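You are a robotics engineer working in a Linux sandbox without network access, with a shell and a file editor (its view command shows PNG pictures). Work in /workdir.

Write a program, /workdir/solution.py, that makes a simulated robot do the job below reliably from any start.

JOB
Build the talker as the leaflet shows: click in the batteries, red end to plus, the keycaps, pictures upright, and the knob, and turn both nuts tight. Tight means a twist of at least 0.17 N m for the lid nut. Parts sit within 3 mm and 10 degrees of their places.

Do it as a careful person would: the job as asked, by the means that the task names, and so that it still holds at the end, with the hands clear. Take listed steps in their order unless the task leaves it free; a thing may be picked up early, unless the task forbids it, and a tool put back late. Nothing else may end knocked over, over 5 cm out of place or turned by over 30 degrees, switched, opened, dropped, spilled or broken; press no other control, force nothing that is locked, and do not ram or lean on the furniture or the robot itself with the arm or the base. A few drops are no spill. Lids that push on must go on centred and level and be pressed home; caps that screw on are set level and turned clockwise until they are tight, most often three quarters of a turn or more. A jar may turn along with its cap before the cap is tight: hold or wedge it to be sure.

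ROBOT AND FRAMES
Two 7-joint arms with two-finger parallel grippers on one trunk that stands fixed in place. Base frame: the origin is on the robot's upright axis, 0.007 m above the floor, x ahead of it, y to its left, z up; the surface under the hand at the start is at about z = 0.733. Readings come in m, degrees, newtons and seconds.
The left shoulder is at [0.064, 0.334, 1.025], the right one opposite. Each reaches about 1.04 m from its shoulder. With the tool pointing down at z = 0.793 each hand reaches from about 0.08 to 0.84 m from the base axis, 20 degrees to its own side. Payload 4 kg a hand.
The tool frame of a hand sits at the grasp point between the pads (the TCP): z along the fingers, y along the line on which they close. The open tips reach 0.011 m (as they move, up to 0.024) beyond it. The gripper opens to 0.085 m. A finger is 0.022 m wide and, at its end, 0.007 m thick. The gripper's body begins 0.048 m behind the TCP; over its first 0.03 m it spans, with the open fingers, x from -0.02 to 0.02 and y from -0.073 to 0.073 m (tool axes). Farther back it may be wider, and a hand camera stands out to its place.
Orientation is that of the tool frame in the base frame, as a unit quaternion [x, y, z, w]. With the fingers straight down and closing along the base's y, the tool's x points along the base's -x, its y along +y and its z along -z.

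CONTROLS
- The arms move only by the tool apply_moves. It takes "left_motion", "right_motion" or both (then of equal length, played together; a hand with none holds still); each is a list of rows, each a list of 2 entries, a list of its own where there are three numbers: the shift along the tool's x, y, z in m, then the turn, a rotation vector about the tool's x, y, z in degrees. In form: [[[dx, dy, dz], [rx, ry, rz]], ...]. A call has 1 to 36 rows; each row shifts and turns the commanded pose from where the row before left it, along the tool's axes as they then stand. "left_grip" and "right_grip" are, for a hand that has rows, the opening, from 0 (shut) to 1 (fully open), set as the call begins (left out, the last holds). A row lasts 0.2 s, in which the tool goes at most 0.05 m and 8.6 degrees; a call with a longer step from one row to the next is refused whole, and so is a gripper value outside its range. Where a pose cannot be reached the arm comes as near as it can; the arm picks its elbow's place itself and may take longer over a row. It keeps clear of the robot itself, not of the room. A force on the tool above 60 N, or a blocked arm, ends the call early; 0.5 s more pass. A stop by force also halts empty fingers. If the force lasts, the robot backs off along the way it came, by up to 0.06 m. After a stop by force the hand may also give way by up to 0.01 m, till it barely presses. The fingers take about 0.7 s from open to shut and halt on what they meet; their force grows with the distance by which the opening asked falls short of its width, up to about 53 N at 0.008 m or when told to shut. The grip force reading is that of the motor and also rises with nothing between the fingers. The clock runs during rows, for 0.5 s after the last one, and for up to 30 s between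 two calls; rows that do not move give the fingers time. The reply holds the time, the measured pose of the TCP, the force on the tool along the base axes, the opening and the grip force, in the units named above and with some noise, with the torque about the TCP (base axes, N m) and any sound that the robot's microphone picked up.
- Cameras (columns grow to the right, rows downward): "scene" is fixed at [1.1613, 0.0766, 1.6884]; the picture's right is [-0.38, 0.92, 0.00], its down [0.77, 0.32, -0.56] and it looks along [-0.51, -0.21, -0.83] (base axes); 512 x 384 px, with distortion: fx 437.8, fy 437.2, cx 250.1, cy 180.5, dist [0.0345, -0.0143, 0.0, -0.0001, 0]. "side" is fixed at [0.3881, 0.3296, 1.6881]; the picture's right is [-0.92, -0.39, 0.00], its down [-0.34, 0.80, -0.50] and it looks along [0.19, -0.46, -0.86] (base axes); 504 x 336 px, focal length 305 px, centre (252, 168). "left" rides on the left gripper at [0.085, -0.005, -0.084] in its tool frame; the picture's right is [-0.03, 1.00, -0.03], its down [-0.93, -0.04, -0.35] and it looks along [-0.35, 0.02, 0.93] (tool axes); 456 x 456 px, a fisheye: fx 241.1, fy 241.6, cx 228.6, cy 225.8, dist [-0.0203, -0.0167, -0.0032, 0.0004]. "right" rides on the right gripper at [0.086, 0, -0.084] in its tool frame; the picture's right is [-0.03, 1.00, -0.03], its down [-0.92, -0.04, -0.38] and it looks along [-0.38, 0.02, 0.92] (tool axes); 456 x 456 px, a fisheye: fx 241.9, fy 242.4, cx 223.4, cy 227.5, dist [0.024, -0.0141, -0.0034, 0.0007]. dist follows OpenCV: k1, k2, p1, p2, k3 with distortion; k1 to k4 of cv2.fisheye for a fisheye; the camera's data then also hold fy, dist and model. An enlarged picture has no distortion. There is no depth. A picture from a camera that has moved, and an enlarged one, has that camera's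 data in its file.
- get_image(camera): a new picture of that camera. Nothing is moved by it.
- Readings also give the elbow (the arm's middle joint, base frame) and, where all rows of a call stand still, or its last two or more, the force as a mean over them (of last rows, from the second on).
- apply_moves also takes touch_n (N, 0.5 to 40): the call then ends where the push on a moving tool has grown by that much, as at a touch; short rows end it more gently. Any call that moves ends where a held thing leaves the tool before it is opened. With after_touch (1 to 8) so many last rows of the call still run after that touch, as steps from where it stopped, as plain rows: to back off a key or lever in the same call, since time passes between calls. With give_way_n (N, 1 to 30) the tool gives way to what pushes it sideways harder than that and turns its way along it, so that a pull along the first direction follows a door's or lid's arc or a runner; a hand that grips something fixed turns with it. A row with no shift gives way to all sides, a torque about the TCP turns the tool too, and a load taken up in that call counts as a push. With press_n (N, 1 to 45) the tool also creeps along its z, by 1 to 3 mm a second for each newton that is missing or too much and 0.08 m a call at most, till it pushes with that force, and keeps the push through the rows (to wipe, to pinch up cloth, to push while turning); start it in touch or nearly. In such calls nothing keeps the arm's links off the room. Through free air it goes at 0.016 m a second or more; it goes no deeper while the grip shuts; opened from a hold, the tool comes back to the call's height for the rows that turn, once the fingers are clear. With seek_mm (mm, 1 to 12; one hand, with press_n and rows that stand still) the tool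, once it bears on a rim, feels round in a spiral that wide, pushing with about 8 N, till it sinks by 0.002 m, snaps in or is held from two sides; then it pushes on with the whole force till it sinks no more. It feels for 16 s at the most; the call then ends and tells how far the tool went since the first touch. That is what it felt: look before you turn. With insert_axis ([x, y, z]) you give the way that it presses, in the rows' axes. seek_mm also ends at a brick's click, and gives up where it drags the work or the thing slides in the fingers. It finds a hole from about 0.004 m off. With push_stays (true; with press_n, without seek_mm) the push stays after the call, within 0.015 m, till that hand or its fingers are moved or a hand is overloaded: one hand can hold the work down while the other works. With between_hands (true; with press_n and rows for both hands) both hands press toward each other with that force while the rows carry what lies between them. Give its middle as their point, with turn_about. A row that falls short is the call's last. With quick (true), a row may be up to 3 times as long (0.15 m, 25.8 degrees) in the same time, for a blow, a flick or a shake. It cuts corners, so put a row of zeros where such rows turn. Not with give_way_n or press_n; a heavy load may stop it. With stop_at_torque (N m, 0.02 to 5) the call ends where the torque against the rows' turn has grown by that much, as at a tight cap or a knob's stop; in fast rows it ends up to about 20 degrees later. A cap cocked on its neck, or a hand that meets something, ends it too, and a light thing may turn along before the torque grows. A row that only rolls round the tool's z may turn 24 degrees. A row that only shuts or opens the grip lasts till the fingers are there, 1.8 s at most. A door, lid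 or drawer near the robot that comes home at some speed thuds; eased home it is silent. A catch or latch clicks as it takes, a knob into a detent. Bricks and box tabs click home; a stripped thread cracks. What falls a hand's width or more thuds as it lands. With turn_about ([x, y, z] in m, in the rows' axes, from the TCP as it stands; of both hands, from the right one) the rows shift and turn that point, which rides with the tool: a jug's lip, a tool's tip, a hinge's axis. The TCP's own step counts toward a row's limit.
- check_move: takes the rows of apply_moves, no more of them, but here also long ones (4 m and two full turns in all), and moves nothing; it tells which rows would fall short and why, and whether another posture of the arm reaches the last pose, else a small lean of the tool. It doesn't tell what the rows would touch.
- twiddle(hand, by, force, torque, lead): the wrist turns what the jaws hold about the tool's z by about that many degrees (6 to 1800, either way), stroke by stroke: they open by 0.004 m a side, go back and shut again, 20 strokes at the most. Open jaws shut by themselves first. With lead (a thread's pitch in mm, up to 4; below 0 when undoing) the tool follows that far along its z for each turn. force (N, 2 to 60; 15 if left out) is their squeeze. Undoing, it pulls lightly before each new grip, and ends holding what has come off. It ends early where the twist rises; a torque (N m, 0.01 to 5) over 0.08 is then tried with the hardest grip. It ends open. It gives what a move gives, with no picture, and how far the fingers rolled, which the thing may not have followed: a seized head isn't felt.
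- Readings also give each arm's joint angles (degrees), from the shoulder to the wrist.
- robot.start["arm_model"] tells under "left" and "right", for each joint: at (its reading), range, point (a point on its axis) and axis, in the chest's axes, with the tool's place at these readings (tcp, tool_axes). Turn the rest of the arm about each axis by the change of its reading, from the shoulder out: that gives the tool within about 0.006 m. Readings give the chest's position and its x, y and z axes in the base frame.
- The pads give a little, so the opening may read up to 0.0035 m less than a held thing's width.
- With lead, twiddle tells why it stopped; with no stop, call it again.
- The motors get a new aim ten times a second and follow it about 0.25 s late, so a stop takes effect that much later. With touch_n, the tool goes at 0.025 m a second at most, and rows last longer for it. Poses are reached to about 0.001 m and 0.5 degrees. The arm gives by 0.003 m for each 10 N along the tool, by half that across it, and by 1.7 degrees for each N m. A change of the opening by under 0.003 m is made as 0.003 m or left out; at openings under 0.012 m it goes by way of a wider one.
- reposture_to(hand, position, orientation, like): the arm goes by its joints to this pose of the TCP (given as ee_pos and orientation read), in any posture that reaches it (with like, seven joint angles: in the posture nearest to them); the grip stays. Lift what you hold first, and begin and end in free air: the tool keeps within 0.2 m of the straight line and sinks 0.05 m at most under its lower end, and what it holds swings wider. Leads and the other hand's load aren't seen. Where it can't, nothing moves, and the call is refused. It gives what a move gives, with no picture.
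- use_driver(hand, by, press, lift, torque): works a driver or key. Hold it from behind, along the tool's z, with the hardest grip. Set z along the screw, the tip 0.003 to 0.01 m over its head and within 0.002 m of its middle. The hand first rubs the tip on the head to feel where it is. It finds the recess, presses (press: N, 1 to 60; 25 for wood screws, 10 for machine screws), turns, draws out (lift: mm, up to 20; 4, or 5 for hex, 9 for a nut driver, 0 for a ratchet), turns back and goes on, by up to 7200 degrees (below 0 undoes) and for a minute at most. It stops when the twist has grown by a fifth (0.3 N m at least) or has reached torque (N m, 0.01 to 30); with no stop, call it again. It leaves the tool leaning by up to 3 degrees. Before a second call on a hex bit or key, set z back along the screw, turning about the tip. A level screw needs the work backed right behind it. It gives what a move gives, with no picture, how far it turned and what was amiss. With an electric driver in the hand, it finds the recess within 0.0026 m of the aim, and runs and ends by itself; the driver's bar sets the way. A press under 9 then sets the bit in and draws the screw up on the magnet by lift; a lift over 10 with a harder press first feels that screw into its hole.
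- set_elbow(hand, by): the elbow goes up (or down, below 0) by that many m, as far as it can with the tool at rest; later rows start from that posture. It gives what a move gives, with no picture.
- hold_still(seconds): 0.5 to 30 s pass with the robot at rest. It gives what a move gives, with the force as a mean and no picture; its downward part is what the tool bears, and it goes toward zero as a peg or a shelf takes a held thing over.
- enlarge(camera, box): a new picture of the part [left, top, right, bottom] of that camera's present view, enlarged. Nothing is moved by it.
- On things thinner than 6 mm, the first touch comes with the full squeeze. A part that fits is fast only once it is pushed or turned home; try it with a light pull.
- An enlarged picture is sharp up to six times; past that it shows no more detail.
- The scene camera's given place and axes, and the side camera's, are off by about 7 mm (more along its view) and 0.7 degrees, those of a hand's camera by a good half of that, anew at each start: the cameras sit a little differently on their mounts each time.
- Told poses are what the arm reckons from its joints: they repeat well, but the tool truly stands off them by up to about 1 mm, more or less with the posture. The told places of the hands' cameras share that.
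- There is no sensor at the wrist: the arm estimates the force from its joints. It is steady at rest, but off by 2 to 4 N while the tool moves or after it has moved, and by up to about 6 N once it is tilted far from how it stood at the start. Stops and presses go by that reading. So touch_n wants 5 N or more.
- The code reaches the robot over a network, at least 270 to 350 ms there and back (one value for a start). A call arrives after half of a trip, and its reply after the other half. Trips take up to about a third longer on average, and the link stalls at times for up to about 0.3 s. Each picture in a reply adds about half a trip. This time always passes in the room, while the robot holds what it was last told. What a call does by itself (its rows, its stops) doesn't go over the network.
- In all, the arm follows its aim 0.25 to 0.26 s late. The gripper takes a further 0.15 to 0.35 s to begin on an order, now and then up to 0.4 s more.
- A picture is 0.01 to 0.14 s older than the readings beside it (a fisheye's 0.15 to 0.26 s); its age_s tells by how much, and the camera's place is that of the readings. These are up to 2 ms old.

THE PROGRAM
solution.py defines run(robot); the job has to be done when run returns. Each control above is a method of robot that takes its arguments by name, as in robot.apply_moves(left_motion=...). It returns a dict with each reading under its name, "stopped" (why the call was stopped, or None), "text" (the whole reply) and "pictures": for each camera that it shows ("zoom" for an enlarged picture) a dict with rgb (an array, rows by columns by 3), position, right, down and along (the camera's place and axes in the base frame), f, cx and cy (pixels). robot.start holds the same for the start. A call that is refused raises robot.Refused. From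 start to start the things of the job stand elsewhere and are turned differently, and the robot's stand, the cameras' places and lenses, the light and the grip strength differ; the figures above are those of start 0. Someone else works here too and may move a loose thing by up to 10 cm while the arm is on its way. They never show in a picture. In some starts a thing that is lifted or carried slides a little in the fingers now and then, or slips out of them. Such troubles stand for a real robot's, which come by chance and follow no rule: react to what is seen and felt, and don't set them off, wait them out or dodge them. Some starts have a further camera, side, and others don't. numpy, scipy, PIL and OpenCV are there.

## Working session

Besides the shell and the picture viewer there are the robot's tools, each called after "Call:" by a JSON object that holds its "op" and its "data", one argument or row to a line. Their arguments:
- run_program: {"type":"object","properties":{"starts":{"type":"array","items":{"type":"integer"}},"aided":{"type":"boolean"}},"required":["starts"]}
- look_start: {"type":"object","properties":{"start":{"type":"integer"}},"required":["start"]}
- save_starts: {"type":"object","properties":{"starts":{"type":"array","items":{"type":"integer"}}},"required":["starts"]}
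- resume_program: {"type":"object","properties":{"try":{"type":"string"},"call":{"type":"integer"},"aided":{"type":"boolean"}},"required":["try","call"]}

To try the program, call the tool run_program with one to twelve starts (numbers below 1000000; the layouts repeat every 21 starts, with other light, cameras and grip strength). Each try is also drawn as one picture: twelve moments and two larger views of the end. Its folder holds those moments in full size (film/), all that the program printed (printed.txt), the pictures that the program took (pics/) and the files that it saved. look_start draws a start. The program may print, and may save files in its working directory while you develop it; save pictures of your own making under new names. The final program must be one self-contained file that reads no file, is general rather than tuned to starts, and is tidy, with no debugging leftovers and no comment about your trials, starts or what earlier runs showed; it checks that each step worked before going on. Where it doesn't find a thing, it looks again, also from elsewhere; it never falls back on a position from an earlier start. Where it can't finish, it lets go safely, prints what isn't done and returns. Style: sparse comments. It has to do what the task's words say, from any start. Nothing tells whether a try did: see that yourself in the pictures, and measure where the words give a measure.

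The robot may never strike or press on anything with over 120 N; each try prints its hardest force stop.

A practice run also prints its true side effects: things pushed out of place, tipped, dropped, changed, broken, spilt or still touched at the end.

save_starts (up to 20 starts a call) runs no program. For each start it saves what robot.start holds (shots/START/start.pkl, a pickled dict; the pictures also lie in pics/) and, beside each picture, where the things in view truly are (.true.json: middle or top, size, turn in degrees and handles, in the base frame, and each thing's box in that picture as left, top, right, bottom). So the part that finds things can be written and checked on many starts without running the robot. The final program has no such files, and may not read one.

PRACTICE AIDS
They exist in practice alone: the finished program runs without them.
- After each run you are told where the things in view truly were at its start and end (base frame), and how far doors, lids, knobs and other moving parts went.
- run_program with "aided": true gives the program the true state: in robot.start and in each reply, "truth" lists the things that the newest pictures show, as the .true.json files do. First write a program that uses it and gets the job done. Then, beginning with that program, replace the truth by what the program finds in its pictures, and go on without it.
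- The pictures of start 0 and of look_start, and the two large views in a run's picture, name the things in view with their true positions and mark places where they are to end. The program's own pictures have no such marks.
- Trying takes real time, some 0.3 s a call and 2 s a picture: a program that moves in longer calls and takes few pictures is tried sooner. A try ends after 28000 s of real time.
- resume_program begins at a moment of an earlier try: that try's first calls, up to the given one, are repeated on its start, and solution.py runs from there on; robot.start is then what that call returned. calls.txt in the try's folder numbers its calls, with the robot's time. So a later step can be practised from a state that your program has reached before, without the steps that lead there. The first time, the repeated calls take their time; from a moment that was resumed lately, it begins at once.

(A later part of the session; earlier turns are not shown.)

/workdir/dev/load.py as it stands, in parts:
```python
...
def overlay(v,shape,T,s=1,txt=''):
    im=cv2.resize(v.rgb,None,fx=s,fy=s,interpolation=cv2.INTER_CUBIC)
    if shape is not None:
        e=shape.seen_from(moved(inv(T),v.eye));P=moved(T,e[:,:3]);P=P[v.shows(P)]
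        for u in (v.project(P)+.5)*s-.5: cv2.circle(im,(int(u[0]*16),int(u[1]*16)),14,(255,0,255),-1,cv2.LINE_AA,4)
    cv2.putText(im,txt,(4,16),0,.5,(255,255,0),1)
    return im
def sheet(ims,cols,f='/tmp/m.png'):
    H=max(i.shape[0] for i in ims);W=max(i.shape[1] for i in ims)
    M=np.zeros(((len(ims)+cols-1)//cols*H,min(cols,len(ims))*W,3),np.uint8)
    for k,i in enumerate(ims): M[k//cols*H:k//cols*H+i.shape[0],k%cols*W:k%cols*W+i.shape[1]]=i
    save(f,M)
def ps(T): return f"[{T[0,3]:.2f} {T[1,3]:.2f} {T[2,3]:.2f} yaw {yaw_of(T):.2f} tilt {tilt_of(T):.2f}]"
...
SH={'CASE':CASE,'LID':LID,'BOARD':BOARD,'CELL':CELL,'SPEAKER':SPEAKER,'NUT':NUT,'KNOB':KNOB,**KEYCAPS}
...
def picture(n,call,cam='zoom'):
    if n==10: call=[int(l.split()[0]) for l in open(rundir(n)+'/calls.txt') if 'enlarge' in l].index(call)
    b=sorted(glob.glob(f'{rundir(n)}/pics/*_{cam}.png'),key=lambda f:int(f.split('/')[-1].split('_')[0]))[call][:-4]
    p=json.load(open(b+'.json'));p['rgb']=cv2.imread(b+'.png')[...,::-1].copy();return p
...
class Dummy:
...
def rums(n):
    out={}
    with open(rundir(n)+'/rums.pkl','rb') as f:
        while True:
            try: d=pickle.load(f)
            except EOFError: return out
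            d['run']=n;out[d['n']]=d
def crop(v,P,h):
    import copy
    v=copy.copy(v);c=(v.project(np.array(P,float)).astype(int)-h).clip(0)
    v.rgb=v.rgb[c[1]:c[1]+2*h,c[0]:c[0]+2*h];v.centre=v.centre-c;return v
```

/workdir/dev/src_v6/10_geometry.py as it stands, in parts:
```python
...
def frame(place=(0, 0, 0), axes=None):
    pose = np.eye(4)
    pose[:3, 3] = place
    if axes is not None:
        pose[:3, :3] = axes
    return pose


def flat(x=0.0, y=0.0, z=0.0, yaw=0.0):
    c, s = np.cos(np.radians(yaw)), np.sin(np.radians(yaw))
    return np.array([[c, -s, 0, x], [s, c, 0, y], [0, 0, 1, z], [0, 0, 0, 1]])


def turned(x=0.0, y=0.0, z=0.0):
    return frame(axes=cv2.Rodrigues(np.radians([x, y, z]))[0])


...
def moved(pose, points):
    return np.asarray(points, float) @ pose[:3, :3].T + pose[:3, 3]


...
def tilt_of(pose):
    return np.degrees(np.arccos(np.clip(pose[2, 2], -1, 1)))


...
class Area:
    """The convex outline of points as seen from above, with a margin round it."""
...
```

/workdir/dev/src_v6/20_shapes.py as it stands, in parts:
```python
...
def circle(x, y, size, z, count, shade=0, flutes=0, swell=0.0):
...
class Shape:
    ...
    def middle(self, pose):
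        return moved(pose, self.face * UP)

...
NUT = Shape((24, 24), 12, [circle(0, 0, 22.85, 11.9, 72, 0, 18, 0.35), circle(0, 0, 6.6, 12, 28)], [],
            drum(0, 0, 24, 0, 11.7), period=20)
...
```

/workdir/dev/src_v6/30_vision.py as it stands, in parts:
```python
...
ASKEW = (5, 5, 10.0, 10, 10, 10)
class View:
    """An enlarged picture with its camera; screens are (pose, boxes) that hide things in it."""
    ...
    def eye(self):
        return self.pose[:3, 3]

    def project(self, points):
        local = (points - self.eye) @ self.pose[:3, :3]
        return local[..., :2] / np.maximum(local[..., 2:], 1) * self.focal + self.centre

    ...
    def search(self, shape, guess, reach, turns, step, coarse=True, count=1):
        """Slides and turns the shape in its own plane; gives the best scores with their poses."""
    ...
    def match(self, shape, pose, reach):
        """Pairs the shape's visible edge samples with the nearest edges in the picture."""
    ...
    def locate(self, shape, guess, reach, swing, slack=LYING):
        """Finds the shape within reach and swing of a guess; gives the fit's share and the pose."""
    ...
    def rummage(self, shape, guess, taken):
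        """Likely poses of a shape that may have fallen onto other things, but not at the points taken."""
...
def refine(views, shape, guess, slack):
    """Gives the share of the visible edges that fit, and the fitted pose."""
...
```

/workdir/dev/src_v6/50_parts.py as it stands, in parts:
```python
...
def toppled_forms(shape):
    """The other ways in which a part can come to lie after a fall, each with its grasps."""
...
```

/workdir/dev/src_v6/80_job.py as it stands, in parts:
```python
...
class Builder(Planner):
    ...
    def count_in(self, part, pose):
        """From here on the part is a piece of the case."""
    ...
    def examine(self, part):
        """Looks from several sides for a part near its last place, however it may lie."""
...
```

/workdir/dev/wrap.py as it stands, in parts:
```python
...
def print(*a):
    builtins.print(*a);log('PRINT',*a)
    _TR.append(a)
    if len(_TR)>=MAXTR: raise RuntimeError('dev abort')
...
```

View /tmp/m.png

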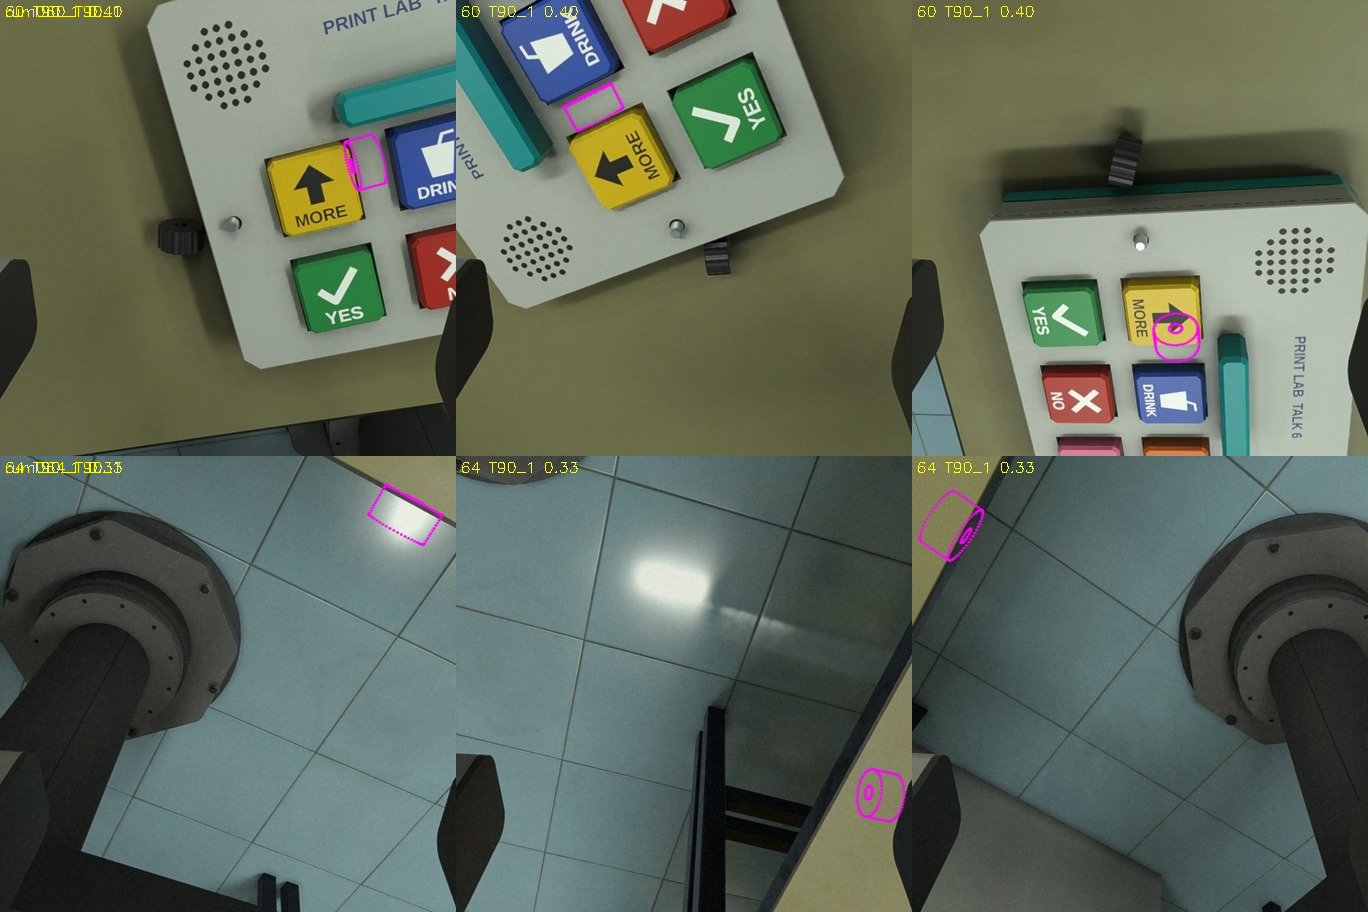

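```bash
cd /workdir; grep -l rums.pkl dev/*.py; ls runs/*/rums.pkl | wc -l; cat dev/$(grep -l rums.pkl dev/*.py | xargs ls -t | head -1 | xargs basename); cat dev/drop.py; cat dev/ex.py
```

```text
dev/dbg.py
dev/load.py
42
# ---- dev only
import pickle,time,re,builtins
np.set_printoptions(suppress=True,precision=2,linewidth=200)
def ps(T): return f"[{T[0,3]:.2f} {T[1,3]:.2f} {T[2,3]:.2f} yaw {yaw_of(T):.2f} tilt {min(tilt_of(T),180-tilt_of(T)):.2f}]"
def log(*a):
    with open('log.txt','a') as f: builtins.print(*a,file=f)
def shape_name(sh):
    if isinstance(sh,Toppled): return f'T{tilt_of(sh.turn):.0f}_{len(sh.barrels)}'
    for k,v in {**globals(),**KEYCAPS}.items():
        if v is sh: return k
    return 'other'
_T0=time.time();_N=[0];_Z=[0];_CALL=[0]
def overlay(v,shape,T,txt):
    im=v.rgb.copy()
    e=shape.seen_from(moved(inv(T),v.eye));P=moved(T,e[:,:3]);P=P[v.shows(P)]
    for u in v.project(P): cv2.circle(im,(int(u[0]*16),int(u[1]*16)),12,(255,0,255),-1,cv2.LINE_AA,4)
    cv2.putText(im,txt,(4,16),0,.5,(255,255,0),1)
    return im
_locate=View.locate
def locate(self,shape,guess,reach,swing,slack=LYING):
    q,T=_locate(self,shape,guess,reach,swing,slack)
    if _QUIET[0] or self.size[0]>1000: return q,T
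    _LG[0]=guess;_N[0]+=1;n=shape_name(shape)
    log(f'   fit{_N[0]} {n} q={q:.2f}',ps(T),'d',six_of(inv(guess)@T))
    cv2.imwrite(f'fit{_N[0]:03d}_{n}.jpg',overlay(self,shape,T,f'{_N[0]} {n} {q:.2f}')[...,::-1],[1,92])
    with open('fits.pkl','ab') as f: pickle.dump(dict(n=_N[0],shape=n,call=self.call,fix=inv(self.told)@self.pose,screens=self.screens,guess=guess,reach=reach,swing=swing,slack=slack,q=q,T=T),f)
    return q,T
View.locate=locate
_QUIET=[0];_hunt=View.hunt
def hunt(self,shape,*a):
    _QUIET[0]=1;q,T=_hunt(self,shape,*a);_QUIET[0]=0
    log(f'   hunt {shape_name(shape)} q={q:.2f}',ps(T));return q,T
View.hunt=hunt
_sweep=View.sweep
def sweep(self,shape,*a):
    was=_QUIET[0];_QUIET[0]=1;fits=_sweep(self,shape,*a);_QUIET[0]=was
    q,T=best_of(fits) if shape is CASE else max(fits,key=lambda fit: fit[0] - norm((fit[1] - _LG[0])[:3, 3] * (0.04, 0.04, 0.02)))
    if was: return fits
    log(f'   gauge q={q:.2f}',ps(T),'d',six_of(inv(_LG[0])@T))
    if self.size[0]<1000: cv2.imwrite(f'fit{_N[0]:03d}_g.jpg',overlay(self,shape,T,f'{_N[0]} g {q:.2f}')[...,::-1],[1,92])
    return fits
_LG=[np.eye(4)]
View.sweep=sweep
_ff=fits_of_fallen
def fits_of_fallen(views,shape,guess,taken):
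    t=time.time();_QUIET[0]=1;F=_ff(views,shape,guess,taken);q,T=max(F+[(0,guess)],key=lambda f:f[0]-tilt_of(f[1])/400);_QUIET[0]=0
    _N[0]+=1;n=shape_name(shape)
    key={'CELL':'battery','NUT':'nut','KNOB':'knob','SPEAKER':'speaker','LID':'talker lid','BOARD':'board'}.get(n,n+' keycap')
    if n[0]=='T': key=_KEY[0]
    _KEY[0]=key
    tr=[(np.round(np.array(t['centre'])*1e3),t['yaw'],t.get('tilt')) for k,v in TRUTH.items() if key in k and 'rest' not in k for t in v]
    tr=sorted(tr,key=lambda t:norm(t[0][:2]-guess[:2,3]))[:1]
    log(f'   rum{_N[0]} {n} v{len(views)} q={q:.2f}',ps(T),'guess',guess[:3,3].round(),'truth',*(tr[0] if tr else ()),f'{time.time()-t:.0f}s')
    cv2.imwrite(f'rum{_N[0]:03d}_{n}.jpg',np.hstack([overlay(v,shape,T,f'{_N[0]} {n} {q:.2f}') for v in views])[...,::-1],[1,92])
    with open('rums.pkl','ab') as f: pickle.dump(dict(n=_N[0],shape=n,views=[dict(call=v.call,fix=inv(v.told)@v.pose,screens=v.screens) for v in views],guess=guess,taken=taken,q=q,T=T,truth=tr),f)
    return F
_KEY=['']
_vinit=View.__init__
def vinit(self,picture,*a,**k):
    _vinit(self,picture,*a,**k);self.call=picture.get('call')
View.__init__=vinit
TRUTH={};MAXT=6000
class Spy:
    def __init__(s,robot):
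        s._r=robot;s.start=robot.start;s.Refused=robot.Refused;s.note(robot.start)
    def note(s,o):
        if o.get('truth'):
            for n in {t['name'] for t in o['truth']}: TRUTH[n]=[t for t in o['truth'] if t['name']==n]
    def __getattr__(s,name):
        def f(**k):
            _CALL[0]+=1
            if time.time()-_T0>MAXT: raise RuntimeError('dev time abort')
            o=getattr(s._r,name)(**k);s.note(o)
            if name=='enlarge': o['pictures']['zoom']['call']=_Z[0];_Z[0]+=1
            h=k.get('hand') or ('left' if 'left_motion' in k else 'right')
            if h+'_ee_pos' in o:
                T=frame(np.array(o[h+'_ee_pos'])*1e3,Rotation.from_quat(o[h+'_orientation']).as_matrix())
                opt={a:(len(b) if 'motion' in a else b if isinstance(b,bool) else np.round(b,3).tolist()) for a,b in k.items() if a not in('hand','like','position','orientation')}
                ex={a:b for a,b in o.items() if not a.startswith(('left_','right_','chest','left joints','right joints')) and a not in('text','time_s','truth','pictures') and b}
                log(_CALL[0],o['time_s'],f'({time.time()-_T0:.0f})',name[:5],h[0],*[f'{a.split("_")[-1] if a.startswith(h) else a}={b}' for a,b in opt.items()],ps(T),'F',o[h+'_ft_force'],'M',o[h+'_wrist_torque'],'w',round(o[h+'_width']*1e3,1),o[h+'_finger_force'],'j3,7',o[h+'_joint angles'][2],o[h+'_joint angles'][6],*np.round(o[h+'_elbow'][:2],3),ex or '',[l for l in o['text'].split('\n') if ':' not in l and l.strip()] or '')
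            return o
        return f
def true_pose(t,z): return flat(t['centre'][0]*1e3,t['centre'][1]*1e3,z,t['yaw'])

_scan=Arm.scan;_S=[0]
def scan(self):
    v=_scan(self);_S[0]+=1
    cv2.imwrite(f'scan{_S[0]}.png',v.rgb[...,::-1])
    pickle.dump(dict(side=self.side,told=v.told,fix=self.mount_error,f=v.focal,c=v.centre+.5,screens=v.screens),open(f'scan{_S[0]}.pkl','wb'))
    log('scan',_S[0],f'({time.time()-_T0:.0f})')
    return v
Arm.scan=scan
# ---- dev only: lets parts fall now and then
MAXTR=18;_go=Arm.go;_RNG=[];PDROP=0.2
def _g(self,*targets,**k):
    if not _RNG: _RNG.append(np.random.default_rng(int(abs(self.mount[0,3])*1e4+abs(self.mount[1,3])*1e6)))
    if self.load and len(targets)>3 and _RNG[0].random()<PDROP:
        n=int(_RNG[0].integers(1,len(targets)+1))
        _go(self,*targets[:n],**k)
        load,self.load=self.load,None
        self.move(*(targets[n:n+4] or targets[-1:]),width=self.width+8)
        self.grip(0);load.part.pose=self.pose@self.held;self.load=load
        raise Trouble(f'INJECTED drop of {load.part.name} at {n}/{len(targets)}')
    return _go(self,*targets,**k)
Arm.go=_g
import re,sys,glob
for d in sorted(glob.glob(f'/workdir/runs/{sys.argv[1]}_*')):
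  print('==',d[-11:],end=' ')
  for l in open(d+'/log.txt'):
    if ' rum' in l:
        w=l.split();print(('\n' if w[1][0]!='T' else '')+w[1]+w[3][1:],end=' ')
        if w[1][0]!='T': print(w[2],'dz',round(float(w[6])-float(re.search(r'guess \[.*?([\d.]+)\]',l)[1]),1),'t',w[10][:-4],end=' ')
    elif l.startswith(('## tip','## shift')): print(l.split()[1],end=' ')
  print()
```

```bash
cd /workdir; cat dev/load.py; cat > /tmp/l.py <<'E'
import glob,pickle,numpy as np
for f in sorted(glob.glob('/workdir/runs/*/rums.pkl')):
    o=[];h=open(f,'rb')
    while 1:
        try: r=pickle.load(h)
        except EOFError: break
        if r['shape'][0]!='T': o.append(r['shape'][:4]+('' if r.get('truth') else '?')+(f"/{r['truth'][0][2]}" if r.get('truth') and r['truth'][0][2] else ''))
    print(f.split('/')[-2].replace('start',''),*o,end='; ')
E
python3 /tmp/l.py
```

```text
import glob,os
_d=os.path.dirname(os.path.abspath(__file__))
for _f in sorted(glob.glob(_d+'/../src/*.py')): exec(compile(open(_f).read(),_f,'exec'))
import pickle,time
np.set_printoptions(suppress=True,precision=2,linewidth=200)
def save(f,im): cv2.imwrite(f,im[...,::-1])
def overlay(v,shape,T,s=1,txt=''):
    im=cv2.resize(v.rgb,None,fx=s,fy=s,interpolation=cv2.INTER_CUBIC)
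    if shape is not None:
        e=shape.seen_from(moved(inv(T),v.eye));P=moved(T,e[:,:3]);P=P[v.shows(P)]
        for u in (v.project(P)+.5)*s-.5: cv2.circle(im,(int(u[0]*16),int(u[1]*16)),14,(255,0,255),-1,cv2.LINE_AA,4)
    cv2.putText(im,txt,(4,16),0,.5,(255,255,0),1)
    return im
def sheet(ims,cols,f='/tmp/m.png'):
    H=max(i.shape[0] for i in ims);W=max(i.shape[1] for i in ims)
    M=np.zeros(((len(ims)+cols-1)//cols*H,min(cols,len(ims))*W,3),np.uint8)
    for k,i in enumerate(ims): M[k//cols*H:k//cols*H+i.shape[0],k%cols*W:k%cols*W+i.shape[1]]=i
    save(f,M)
def ps(T): return f"[{T[0,3]:.2f} {T[1,3]:.2f} {T[2,3]:.2f} yaw {yaw_of(T):.2f} tilt {tilt_of(T):.2f}]"
import json
SH={'CASE':CASE,'LID':LID,'BOARD':BOARD,'CELL':CELL,'SPEAKER':SPEAKER,'NUT':NUT,'KNOB':KNOB,**KEYCAPS}
def rundir(n):
    n=str(n).split('/');return glob.glob(f'/workdir/runs/{int(n[0]):03d}_start'+(n[1] if n[1:] else '*'))[0]
def picture(n,call,cam='zoom'):
    if n==10: call=[int(l.split()[0]) for l in open(rundir(n)+'/calls.txt') if 'enlarge' in l].index(call)
    b=sorted(glob.glob(f'{rundir(n)}/pics/*_{cam}.png'),key=lambda f:int(f.split('/')[-1].split('_')[0]))[call][:-4]
    p=json.load(open(b+'.json'));p['rgb']=cv2.imread(b+'.png')[...,::-1].copy();return p
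def fits(n):
    out={}
    with open(rundir(n)+'/fits.pkl','rb') as f:
        while True:
            try: d=pickle.load(f)
            except EOFError: return out
            d['run']=n;out[d['n']]=d
def view_of(d): return View(picture(d['run'],d['call']),d['fix'],d['screens'])
def scan_of(d,k):
    p=pickle.load(open(f'{d}/scan{k}.pkl','rb'));T=p['told']
    return View(dict(rgb=cv2.imread(f'{d}/scan{k}.png')[...,::-1].copy(),right=T[:3,0],down=T[:3,1],along=T[:3,2],position=T[:3,3]/1e3,f=p['f'],cx=p['c'][0],cy=p['c'][1]),p['fix'],p['screens'])
class Dummy:
    Refused=KeyError
    def __init__(s): s.start=pickle.load(open('/workdir/shots/0/start.pkl','rb'))
    def get_image(s,camera): return s.start
NM={'case':'talker case','lid':'talker lid','board':'switch board','nut':'lid nut','knob':'volume knob'}
def draw_map(B,txt='',k=0.4):
    im=np.full((int(780*k),int(1600*k),3),255,np.uint8)
    def put(P,c):
        u=((800-P[:,1])*k).astype(int);v=((1100-P[:,0])*k).astype(int);m=(u>=0)&(v>=0)&(u<im.shape[1])&(v<im.shape[0]);im[v[m],u[m]]=c
    put(B.clutter[B.clutter[:,2]>B.height+20],(255,150,150));put(B.clutter[B.clutter[:,2]<B.height+20],(0,0,0))
    for p in [B.case,*B.loose]: put(p.tops,(0,0,255))
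    cv2.putText(im,txt,(4,16),0,.6,(0,0,0),1);im[-1]=0;im[:,-1]=0
    return im
def rums(n):
    out={}
    with open(rundir(n)+'/rums.pkl','rb') as f:
        while True:
            try: d=pickle.load(f)
            except EOFError: return out
            d['run']=n;out[d['n']]=d
def crop(v,P,h):
    import copy
    v=copy.copy(v);c=(v.project(np.array(P,float)).astype(int)-h).clip(0)
    v.rgb=v.rgb[c[1]:c[1]+2*h,c[0]:c[0]+2*h];v.centre=v.centre-c;return v
038_10 CELL/116 CELL/116; 038_11 NUT NUT NUT; 038_15 help help; 038_16 CELL/9 CELL/9 NUT NUT; 038_17 LID/13 LID/13; 038_18 CELL/4 CELL/4; 038_6 help help; 044_0 eat eat no no help help help help; 044_1 eat eat eat eat help help help help help help help help help help help help help help help help help help help help help help help help help help help help help help help help help help help help; 044_2 CELL CELL CELL CELL CELL CELL CELL CELL CELL CELL SPEA/180 SPEA/180 SPEA/180 SPEA/180 SPEA/180 SPEA/180 SPEA/180 SPEA/180 SPEA/180 SPEA/180 SPEA/180 SPEA/180 SPEA/180 SPEA/180 SPEA/180 SPEA/180 SPEA/180 SPEA/180 SPEA/180 SPEA/180 SPEA/180 SPEA/180 SPEA/180 SPEA/180; 044_3 CELL CELL SPEA/180 SPEA/180 SPEA/180 SPEA/180 SPEA/180 SPEA/180 SPEA/180 SPEA/180 SPEA/180 SPEA/180 SPEA/180 SPEA/180 SPEA/180 SPEA/180 SPEA/180 SPEA/180 SPEA/180 SPEA/180 SPEA/180 SPEA/180 SPEA/180 SPEA/180 SPEA/180 SPEA/180 SPEA/180 SPEA/180 SPEA/180; 044_5 BOAR BOAR; 045_12 SPEA SPEA SPEA SPEA KNOB/90 KNOB/90 NUT/90 NUT/90 NUT/90 NUT/90; 045_4 SPEA SPEA SPEA SPEA KNOB/90 KNOB/90 KNOB/90 KNOB/90 KNOB/90 KNOB/140 KNOB/140 NUT NUT; 047_12 SPEA/54 SPEA/54 more more more more more more more more more KNOB/90 NUT/90 NUT/90 NUT/180; 047_4 SPEA SPEA more more more more more more more more more KNOB KNOB KNOB KNOB KNOB KNOB KNOB KNOB KNOB NUT NUT NUT NUT NUT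 NUT NUT NUT NUT; 048_12 SPEA SPEA SPEA/54 SPEA/54 SPEA/54 SPEA more/180 more/180 more/180 more/101 more KNOB/90 KNOB/169 KNOB/90 KNOB/90 KNOB/90 KNOB NUT/90 NUT/180 NUT/180; 048_4 SPEA/94 SPEA/94 SPEA/94 SPEA/94 SPEA/94 more/180 more/180 more/180 more/180 more/180 more/180 more/180 more/180 more/180 more/180 more/180 more/180 more/89 more/90 more/180 more/180 more/180 more/180 more/180 more/180 more/180 more/180 more/180 more/180 more/180 more/180 more/180 more/180 more/180 more/180 more/180 more/180 more/180 more/180 more/90 more/180 more/180 KNOB/90 KNOB KNOB/90 KNOB/90 more/180 more/180 more/180 more/180 more/180 more/180 more/180 more/180 more/90 more/90 more/180 more/180 more/180 more/180 more/180 more/180 more/180 more/180 more/180 more/180 more/180 more/180 more/180 more/180 more/180 more/180 more/180 more/180 more/180 more/90 more/180 more/180 more/180 more/180 more/180 NUT/90 NUT/180 NUT/180 more/180 more/180 more/180 more/180 more/180 more/180 more/180 more/180 more/101 more/101 more KNOB/90 KNOB; 048_7 SPEA SPEA/180 SPEA/180 SPEA/180 SPEA/180 SPEA/94 SPEA/94 more more more/180 more/180 more/180 more/180 KNOB KNOB KNOB KNOB KNOB/90 KNOB/90 NUT NUT NUT; 049_4 SPEA SPEA SPEA/54 SPEA/54 SPEA/54 SPEA/54 SPEA/54 SPEA/54 SPEA/54 SPEA/54 SPEA/54 more/180 more/180 SPEA/54 SPEA/54 SPEA/54 SPEA/54 SPEA/54 SPEA/54; 049_7 SPEA SPEA SPEA/180 SPEA/180 SPEA/180 SPEA/180 SPEA/180 more more more/180 more/180 more/180 KNOB KNOB KNOB KNOB KNOB/90 KNOB/90; 050_1 yes/38 yes/38 yes/38 yes/38 yes/38 yes/38 yes/38 yes/38 yes/38 yes/38 yes/38 yes/38; 050_13 CELL/30 SPEA/180 SPEA/180 SPEA/94 SPEA drin/34 no/22 no LID NUT KNOB/180 KNOB/180 KNOB/90 KNOB; 050_2 yes CELL CELL CELL CELL CELL SPEA/180 SPEA/180 SPEA/180 SPEA/180 SPEA/180 SPEA/180 eat eat eat no help; 050_3 SPEA yes yes/18 LID;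 050_8 more/28 more yes LID NUT NUT; 051_1 yes/101 yes/101 yes/101 yes/101 yes/101 yes/101 yes/101 yes/101 yes/101 yes/101 yes/101 yes/101; 051_10 CELL/42 BOAR drin KNOB; 051_16 CELL/94 CELL/9 CELL/9 CELL/9 CELL/9 CELL/9 CELL/9 CELL/9 CELL/9; 051_20 CELL/98 CELL/76 NUT; 071_15 CELL/111; 071_206 CELL/104 eat; 071_4 NUT; 081_10 BOAR eat; 081_4 drin; 081_6 CELL/120 CELL/107 BOAR LID; 081_9 more NUT; 084_11 BOAR; 084_19 SPEA SPEA; 084_6 no; 089_108 BOAR BOAR NUT/90 NUT/90 NUT NUT; 089_117 yes KNOB; 
```

```bash
cd /workdir; cat > /tmp/a.py <<'E'
import sys;sys.path.insert(0,'/workdir/dev')
from load import *
R=rums('89/108');r=R[60]
V=[View(picture('89/108',v['call']),v['fix'],v['screens']) for v in r['views']]
sh=list(toppled_forms(NUT))[0]
ims=[]
for v in V:
    q,T=v.locate(sh,flat(660,126,731.2,-20),8,20);print(q,ps(T),v.grain)
    print('  search',[ (round(s,2),ps(p)) for s,p in v.search(sh,flat(660,126,731.2,-20),10,sh.turns,sh.stride)])
    L=v.rummage(sh,r['guess'],r['taken']);print('  leads',*map(ps,L))
    slope, turns = 18, sh.turns
    tilts = [turned(a * slope, b * slope) for a in range(-2, 3) for b in range(-2, 3) if abs(a) + abs(b) < 3]
    leads = [lead for spot in itertools.product((-70, 0, 70), (-70, 0, 70), (2, 26)) for tilt in tilts for lead in v.search(sh, r['guess'] @ frame(spot) @ tilt, 36, turns, sh.stride)]
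    leads.sort(key=lambda l:-l[0]);u=v.project(np.array([660,126,743.]))
    print('  rank',[(i,round(s,2)) for i,(s,p) in enumerate(leads) if norm(v.project(sh.middle(p))-u)<10][:5],'top',[round(l[0],2) for l in leads[:100:10]])
    ims.append(overlay(crop(v,(660,126,743),50),sh,T,4,f'{q:.2f}'))
print(refine(V,sh,T,ASKEW))
sheet(ims,3)
E
python3 /tmp/a.py
```

```text
0.6807526779163452 [661.17 127.20 731.47 yaw -19.03 tilt 0.00] 0.5087848
  search [(0.39, '[661.49 127.41 731.20 yaw -20.00 tilt 0.00]')]
  leads [650.52 110.44 789.99 yaw 88.21 tilt 26.44] [634.67 7.12 735.34 yaw 179.12 tilt 22.83] [699.52 29.06 758.10 yaw -1.85 tilt 33.31] [632.56 63.21 725.29 yaw -1.60 tilt 37.23] [651.40 112.25 787.85 yaw -92.05 tilt 16.95] [753.83 108.55 788.56 yaw -91.85 tilt 34.82]
  rank [(60, 0.41), (69, 0.4), (79, 0.39), (81, 0.39), (87, 0.38)] top [0.59, 0.52, 0.48, 0.46, 0.44, 0.42, 0.41, 0.4, 0.39, 0.38]
0.3966198452680944 [661.38 127.49 731.27 yaw -22.67 tilt 0.00] 0.5104368
  search [(0.29, '[658.67 130.38 731.20 yaw 79.00 tilt 0.00]')]
  leads [650.25 53.47 751.90 yaw -1.71 tilt 16.85] [665.77 31.74 753.21 yaw 88.08 tilt 25.89] [609.45 49.16 754.36 yaw -2.09 tilt 2.81] [654.46 115.14 765.28 yaw 87.96 tilt 41.00] [652.51 5.68 735.63 yaw 177.99 tilt 20.72] [673.54 30.64 755.79 yaw 88.17 tilt 18.13]
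  rank [(11, 0.52), (14, 0.5), (28, 0.46), (76, 0.37), (82, 0.36)] top [0.61, 0.52, 0.47, 0.45, 0.44, 0.42, 0.39, 0.38, 0.36, 0.35]
0.6471761491870557 [661.87 130.12 731.20 yaw -20.01 tilt 0.00] 0.48276833
  search [(0.28, '[661.56 130.30 731.20 yaw 160.00 tilt 0.00]')]
  leads [604.55 109.94 726.81 yaw 87.83 tilt 24.76] [599.29 110.09 726.52 yaw -92.08 tilt 38.66] [704.64 12.07 761.62 yaw -2.27 tilt 2.14] [645.57 140.56 770.89 yaw -92.41 tilt 20.44] [638.26 141.68 774.04 yaw 87.69 tilt 36.93] [638.29 42.58 730.66 yaw -1.91 tilt 15.85]
  rank [(31, 0.48), (39, 0.45), (126, 0.32)] top [0.61, 0.55, 0.52, 0.49, 0.45, 0.43, 0.39, 0.38, 0.37, 0.37]
(np.float64(0.38847720147460374), array([[  0.94,   0.35,  -0.01, 662.2 ],
       [ -0.35,   0.94,   0.01, 129.93],
       [  0.02,  -0.  ,   1.  , 731.14],
       [  0.  ,   0.  ,   0.  ,   1.  ]]))
```

View /tmp/m.png

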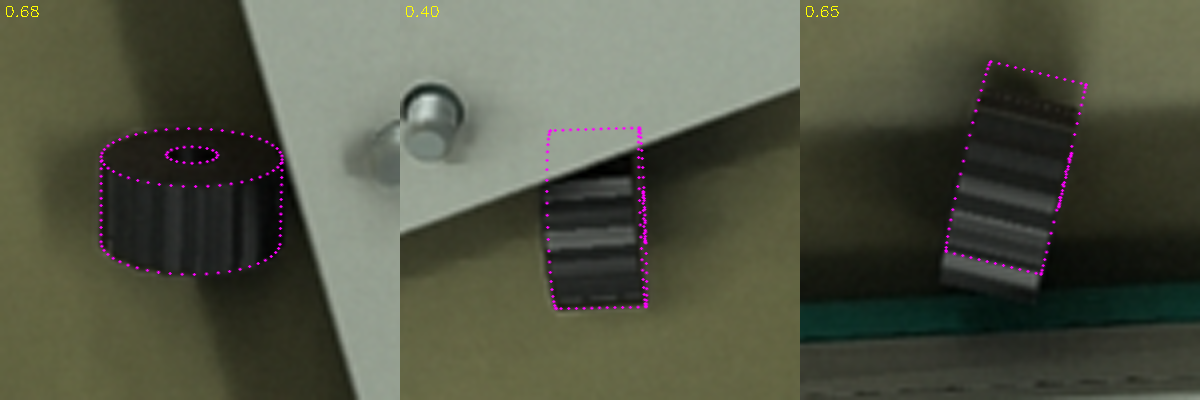

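```bash
cd /workdir; cat > dev/mkset.py <<'E'
import sys;sys.path.insert(0,'/workdir/dev')
from load import *
import re
S=[]
for f in sorted(glob.glob('/workdir/runs/*/rums.pkl')):
    d=os.path.dirname(f);n=d.split('/')[-1].replace('_start','/')
    R=rums(n);seen=set();state=None;at={}
    for l in open(d+'/log.txt'):
        m=re.match(r'#### advance .* call (\d+)',l)
        if m: state=int(m[1])
        m=re.match(r'\s+rum(\d+)',l)
        if m: at[int(m[1])]=state
    for k,r in R.items():
        if r['shape'][0]=='T' or 'views' not in r or not r.get('truth') or at.get(k) is None or len(r['views'])<2: continue
        t=r['truth'][0];near=norm(t[0][:2]-r['guess'][:2,3])
        key=(r['shape'],*np.round(t[0]/3),*np.round(r['guess'][:2,3]/30))
        if key in seen: continue
        seen.add(key)
        st=pickle.load(open(f'{d}/state_{at[k]:04d}.pkl','rb'))
        S.append(dict(r,state=st,near=near))
pickle.dump(S,open('/workdir/dev/set.pkl','wb'))
import collections
print(len(S),collections.Counter((s['run'],s['near']<90) for s in S))
E
python3 dev/mkset.py; cat dev/topple.py | head -50
```

```text
82 Counter({('050/13', np.True_): 13, ('050/2', np.True_): 7, ('050/2', np.False_): 7, ('050/8', np.True_): 5, ('051/10', np.True_): 4, ('051/16', np.False_): 4, ('081/6', np.True_): 4, ('050/1', np.False_): 3, ('050/3', np.False_): 3, ('051/1', np.True_): 3, ('051/1', np.False_): 3, ('051/20', np.True_): 3, ('089/108', np.True_): 3, ('071/206', np.True_): 2, ('081/10', np.True_): 2, ('081/9', np.True_): 2, ('084/19', np.True_): 2, ('089/108', np.False_): 2, ('089/117', np.True_): 2, ('050/13', np.False_): 1, ('050/3', np.True_): 1, ('051/16', np.True_): 1, ('071/15', np.False_): 1, ('071/4', np.True_): 1, ('081/4', np.True_): 1, ('084/11', np.True_): 1, ('084/6',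 np.True_): 1})
# ---- dev only: topples parts on purpose
def _build(self):
    self.persist(self.calibrate);self.persist(self.take_stock)
    for part in [self.loose[i] for i in WHICH]:
        try:
            up=part.shape;self.handled=part
            def first():
                sh=part.shape;old=getattr(sh,'turn',np.eye(4));sh.turn=old@FLIP
                try: arm,grasp,hand=self.righting(part,0)
                finally: sh.turn=old
                self.lift(arm,part,grasp);self.travel(arm,hand)
                if sh is up and (up is SPEAKER or up in KEYCAPS.values()): arm.lower(raised(hand,-10))
                else: arm.lower(raised(hand,-50))
                arm.let_go(12)
            for k in range(3):
                try: first()
                except Trouble as t: print(t);self.clear_hands()
                ok=self.examine(part);ang=tilt_of(part.shape.turn) if part.toppled else 0
                print(part.name,'toppled',ok,round(ang),tr(part))
                if ang>170 or not ok or (up is NUT and k): break
            for k in range(4):
                try: self.recover();break
                except Trouble as t: print('TROUBLE',t,tr(part))
            print(part.name,'stood up',tr(part))
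        except Trouble as t:
            print('TROUBLE',t,tr(part));self.clear_hands()
def tr(part): return [(t['centre'],t.get('tilt')) for k,v in TRUTH.items() if part.name in k for t in v]
Builder.build=_build;MAXTR=40;WHICH=(2,4,-1);MAXT=2100
```

```bash
cd /workdir; cat dev/mkresume.py; head -c 600 dev/rs.py; cat > dev/evset.py <<'E'
import sys;sys.path.insert(0,'/workdir/dev')
from load import *
import load
from multiprocessing import Pool
cv2.setNumThreads(1)
S=pickle.load(open('/workdir/dev/set.pkl','rb'))
def builder(s):
    B=Builder(Dummy());st=s['state']
    B.height,B.clutter,B.case.pose=st['height'],st['clutter'],st['case']
    B.ground,B.airspace=Area(np.eye(3)),Area(np.eye(3));B.ground.sides,B.airspace.sides=st['ground'],st['airspace']
    while len(B.loose)>len(st['loose']): B.count_in(B.loose[0],B.loose[0].seat)
    for p,q in zip(B.loose,st['loose']): p.pose=q['pose']
    part=[p for p in B.loose if p.shape is SH[s['shape']]][0];part.pose=s['guess']
    class A:
        def __init__(a,v): a.v=v
        def look(a,*k): return View(picture(s['run'],a.v['call']),a.v['fix'],a.v['screens'])
    B.tour=lambda *a:[A(v) for v in s['views']]
    return B,part
def one(i):
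    s=S[i];B,part=builder(s);t0=time.time();got=[]
    bo=load.best_of
    def spy(f):
        f=list(f);r=bo(f)
        if len(r)==3: got.append(f)
        return r
    load.best_of=spy;ok=B.examine(part);load.best_of=bo
    t=s['truth'][0]
    def err(sh,T): return norm(moved(T,sh.bounds.mean(0))-t[0])
    F=got[-1][1:];good=max([f[0] for f in F if err(*f[1:])<7],default=0);bad=max([f[0] for f in F if err(*f[1:])>=7],default=0)
    res='miss' if not ok else 'ok' if err(part.shape,part.pose)<7 else 'WRONG'
    tl=tilt_of(part.pose@getattr(part.shape,'turn',np.eye(4))) if ok else -1
    return f"{i} {s['run']} {s['shape'][:4]} n{s['near']:.0f} t{t[2]}>{tl:.0f} {res} {good:.2f}/{bad:.2f} {time.time()-t0:.0f}s"
if __name__=='__main__':
    I=[int(a) for a in sys.argv[1:]] or [i for i,s in enumerate(S) if s['shape'] not in('BOARD','LID')]
    with Pool(2) as p:
        for k,r in enumerate(p.imap(one,I)): print(r,end='\n' if k%3==2 else ' | ',flush=True)
E
OMP_NUM_THREADS=1 OPENBLAS_NUM_THREADS=1 python3 dev/evset.py > /tmp/ev0.txt 2>&1; cat /tmp/ev0.txt
```

```text
# usage: mkresume.py RUN CALL  -> dev/resume.py
import sys,glob
d=glob.glob(f'/workdir/runs/{int(sys.argv[1]):03d}_*')[0]
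open('/workdir/dev/resume.py','w').write(f'''
def _cal(self):
    st=pickle.load(open('{d}/state_{int(sys.argv[2]):04d}.pkl','rb'))
    self.height,self.clutter,self.first_yaw,self.case.pose=st['height'],st['clutter'],st['first_yaw'],st['case']
    for k in('ground','airspace'):
        a=Area.__new__(Area);a.sides=st[k];setattr(self,k,a)
    for a,m in zip(self.arms,st['mounts']): a.mount_error=m
    for pose in st['fitted']: self.count_in(self.loose[0],pose)
    for p,q in zip(self.loose,st['loose']): p.pose,p.seat=q['pose'],q['seat']
    s=Builder.survey
    def once(self): Builder.survey=s
    Builder.survey=once
Builder.calibrate=_cal
''')
import re,glob,sys,numpy as np
np.set_printoptions(suppress=True,precision=1,linewidth=200)
def P(l):
    m=re.search(r'\[([-\d.]+) ([-\d.]+) ([-\d.]+) yaw ([-\d.]+) tilt ([-\d.]+)\] F \[([^\]]*)\]',l)
    return np.array([float(m[i]) for i in (1,2,3)]),np.array(eval(m[6])),float(l.split()[1])
n=0
for f in sorted(glob.glob(f'runs/{sys.argv[1]}_*/log.txt')):
    L=[l for l in open(f) if re.match(r'\d+ ',l)]
    for i,l in enumerate(L[:-3]):
        if 'press_n=42' in l:
            j=i+1+('grip=' in L[i+1])
            p0,F,t=P(l);pb,_,tb=P(L[i-1]);p1,F1,t1=P(L[j-1]);p2,F2,t2=P(L[j]);p3,_,_=P(L
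Still running in the background as job /tmp/bash_jobs.1000/68c9ae68617b (pid 19247).
```

```bash
cat /tmp/ev0.txt; top -bn1 | head -12
```

```text
0 050/1 yes n116 t38>-1 miss 0.00/0.44 76s | 1 050/1 yes n335 t38>-1 miss 0.00/0.35 75s | 2 050/1 yes n326 t38>-1 miss 0.00/0.32 65s
3 050/13 CELL n9 t30>20 ok 0.56/0.30 15s | 4 050/13 SPEA n71 t180>180 ok 0.67/0.38 48s | 5 050/13 SPEA n1 t180>180 ok 0.71/0.50 51s
6 050/13 SPEA n9 t94>94 ok 0.64/0.35 51s | 7 050/13 SPEA n23 t0>0 ok 0.94/0.35 49s | 8 050/13 drin n15 t34>33 ok 0.70/0.43 65s
9 050/13 no n49 t22>23 ok 0.60/0.44 68s | 10 050/13 no n10 t0>0 ok 0.77/0.58 67s | 12 050/13 NUT n91 t0>0 ok 0.72/0.38 18s
13 050/13 KNOB n62 t180>180 ok 0.79/0.43 22s | 14 050/13 KNOB n0 t180>180 ok 0.80/0.39 22s | 15 050/13 KNOB n13 t90>90 ok 0.63/0.40 22s
16 050/13 KNOB n9 t0>0 ok 0.74/0.20 21s | 17 050/2 yes n2 t0>0 WRONG 0.00/0.86 69s | 18 050/2 CELL n136 t0>3 WRONG 0.00/0.75 16s
19 050/2 CELL n28 t0>0 WRONG 0.00/0.75 15s | 20 050/2 CELL n17 t0>0 WRONG 0.00/0.74 15s | 21 050/2 CELL n35 t0>0 WRONG 0.00/0.74 15s
22 050/2 CELL n264 t0>0 WRONG 0.00/0.74 15s | 23 050/2 SPEA n70 t180>180 ok 0.73/0.36 52s | 24 050/2 SPEA n1 t180>180 ok 0.74/0.38 52s
25 050/2 SPEA n276 t180>94 WRONG 0.00/0.69 47s | 26 050/2 SPEA n239 t180>54 WRONG 0.00/0.66 46s | 27 050/2 SPEA n259 t180>54 WRONG 0.00/0.71 50s
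28 050/2 eat n251 t0>37 WRONG 0.00/0.70 70s | 29 050/2 no n297 t0>0 WRONG 0.00/0.80 75s | 30 050/2 help n34 t0>0 WRONG 0.00/0.75 78s
31 050/3 SPEA n36 t0>0 ok 0.84/0.39 56s | 32 050/3 yes n548 t0>19 WRONG 0.00/0.85 75s | 33 050/3 yes n199 t18>28 WRONG 0.00/0.79 72s
35 050/8 more n13 t28>28 ok 0.68/0.40 72s | 36 050/8 more n1 t0>3 ok 0.70/0.48 74s | 37 050/8 yes n66 t0>0 ok 0.82/0.49 80s
39 050/8 NUT n1 t0>2 ok 0.78/0.32 22s | 40 051/1 yes n71 t101>-1 miss 0.00/0.41 72s | 41 051/1 yes n29 t101>102 WRONG 0.00/0.51 77s
42 051/1 yes n59 t101>-1 miss 0.00/0.41 77s | 43 051/1 yes n336 t101>-1 miss 0.00/0.37 74s | 44 051/1 yes n174 t101>-1 miss 0.00/0.45 75s
45 051/1 yes n238 t101>-1 miss 0.00/0.44 75s | 46 051/10 CELL n14 t42>14 ok 0.70/0.15 16s | 48 051/10 drin n9 t0>0 ok 0.83/0.47 77s
49 051/10 KNOB n2 t0>4 ok 0.73/0.42 29s | 50 051/16 CELL n53 t94>1 ok 0.65/0.13 18s | 51 051/16 CELL n142 t9>-1 miss 0.00/0.00 19s
52 051/16 CELL n204 t9>-1 miss 0.00/0.26 17s | 53 051/16 CELL n567 t9>-1 miss 0.00/0.23 16s | 54 051/16 CELL n287 t9>-1 miss 0.00/0.00 17s
55 051/20 CELL n17 t98>12 ok 0.62/0.25 16s | 56 051/20 CELL n16 t76>0 ok 0.71/0.17 15s | 57 051/20 NUT n52 t0>1 ok 0.76/0.42 23s
58 071/15 CELL n103 t111>0 ok 0.80/0.00 18s | top - 05:44:15 up 1 day,  3:17,  0 users,  load average: 2.01, 2.00, 1.59
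Tasks: 85 total, 3 running, 82 sleep, 0 d-sleep, 0 stopped, 0 zombie
%Cpu(s):100.0 us,  0.0 sy,  0.0 ni,  0.0 id,  0.0 wa,  0.0 hi,  0.0 si,  0.0 st 
MiB Mem :   3984.7 total,   3362.7 free,    507.0 used,    392.5 buff/cache     
MiB Swap:      0.0 total,      0.0 free,      0.0 used.   3477.7 avail Mem 

  PID USER      PR  NI    VIRT    RES    SHR S  %CPU  %MEM     TIME+ COMMAND
19253 agent     20   0  399848 107068  25336 R  97.0   2.6  21:28.67 python3.13
19254 agent     20   0  397616 104772  25272 R  92.1   2.6  21:27.06 python3.13
    1 root      10 -10   67636  14780  10116 S   0.0   0.4   5:52.39 process_a+
    2 root      20   0       0      0      0 S   0.0   0.0   0:00.01 kthreadd
    3 root      20   0       0      0      0 S   0.0   0.0   0:00.00 pool_work+
```

```bash
cd /workdir; sleep 200; tail -6 /tmp/ev0.txt; cat > /tmp/b.py <<'E'
import sys;sys.path.insert(0,'/workdir/dev')
from load import *
S=pickle.load(open('/workdir/dev/set.pkl','rb'));ims=[]
for i in map(int,sys.argv[1:]):
    s=S[i];print(i,s['truth'],s['state']['height'])
    for v in s['views']:
        v=View(picture(s['run'],v['call']),v['fix'],v['screens']);im=v.rgb.copy()
        cv2.circle(im,tuple(v.project(s['truth'][0][0]).astype(int).tolist()),5,(255,0,255),2);ims.append(cv2.resize(im,None,fx=.75,fy=.75))
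sheet(ims,3)
E
python3 /tmp/b.py 0 40 41
```

```text
58 071/15 CELL n103 t111>0 ok 0.80/0.00 18s | 59 071/206 CELL n28 t104>0 ok 0.72/0.00 19s | 60 071/206 eat n51 t0>0 ok 0.77/0.53 75s
61 071/4 NUT n57 t0>0 ok 0.67/0.31 24s | 63 081/10 eat n39 t0>0 ok 0.82/0.43 68s | 64 081/4 drin n75 t0>0 ok 0.84/0.45 69s
65 081/6 CELL n73 t120>0 ok 0.70/0.36 14s | 66 081/6 CELL n1 t107>0 ok 0.75/0.00 15s | 69 081/9 more n73 t0>0 ok 0.84/0.51 86s
70 081/9 NUT n3 t0>1 ok 0.76/0.38 26s | 72 084/19 SPEA n70 t0>0 ok 0.86/0.29 63s | 73 084/19 SPEA n89 t0>0 ok 0.92/0.30 60s
74 084/6 no n21 t0>0 ok 0.84/0.61 80s | 77 089/108 NUT n27 t90>-1 miss 0.24/0.33 24s | 78 089/108 NUT n126 t90>-1 miss 0.00/0.39 23s
79 089/108 NUT n356 t0>-1 miss 0.00/0.22 23s | 0 [(array([667., -72., 774.]), -74.0, 38)] 748.2747011821283
40 [(array([670., -24., 774.]), 107.0, 101)] 748.1075081797155
41 [(array([670., -24., 774.]), 107.0, 101)] 748.1075081797155
```

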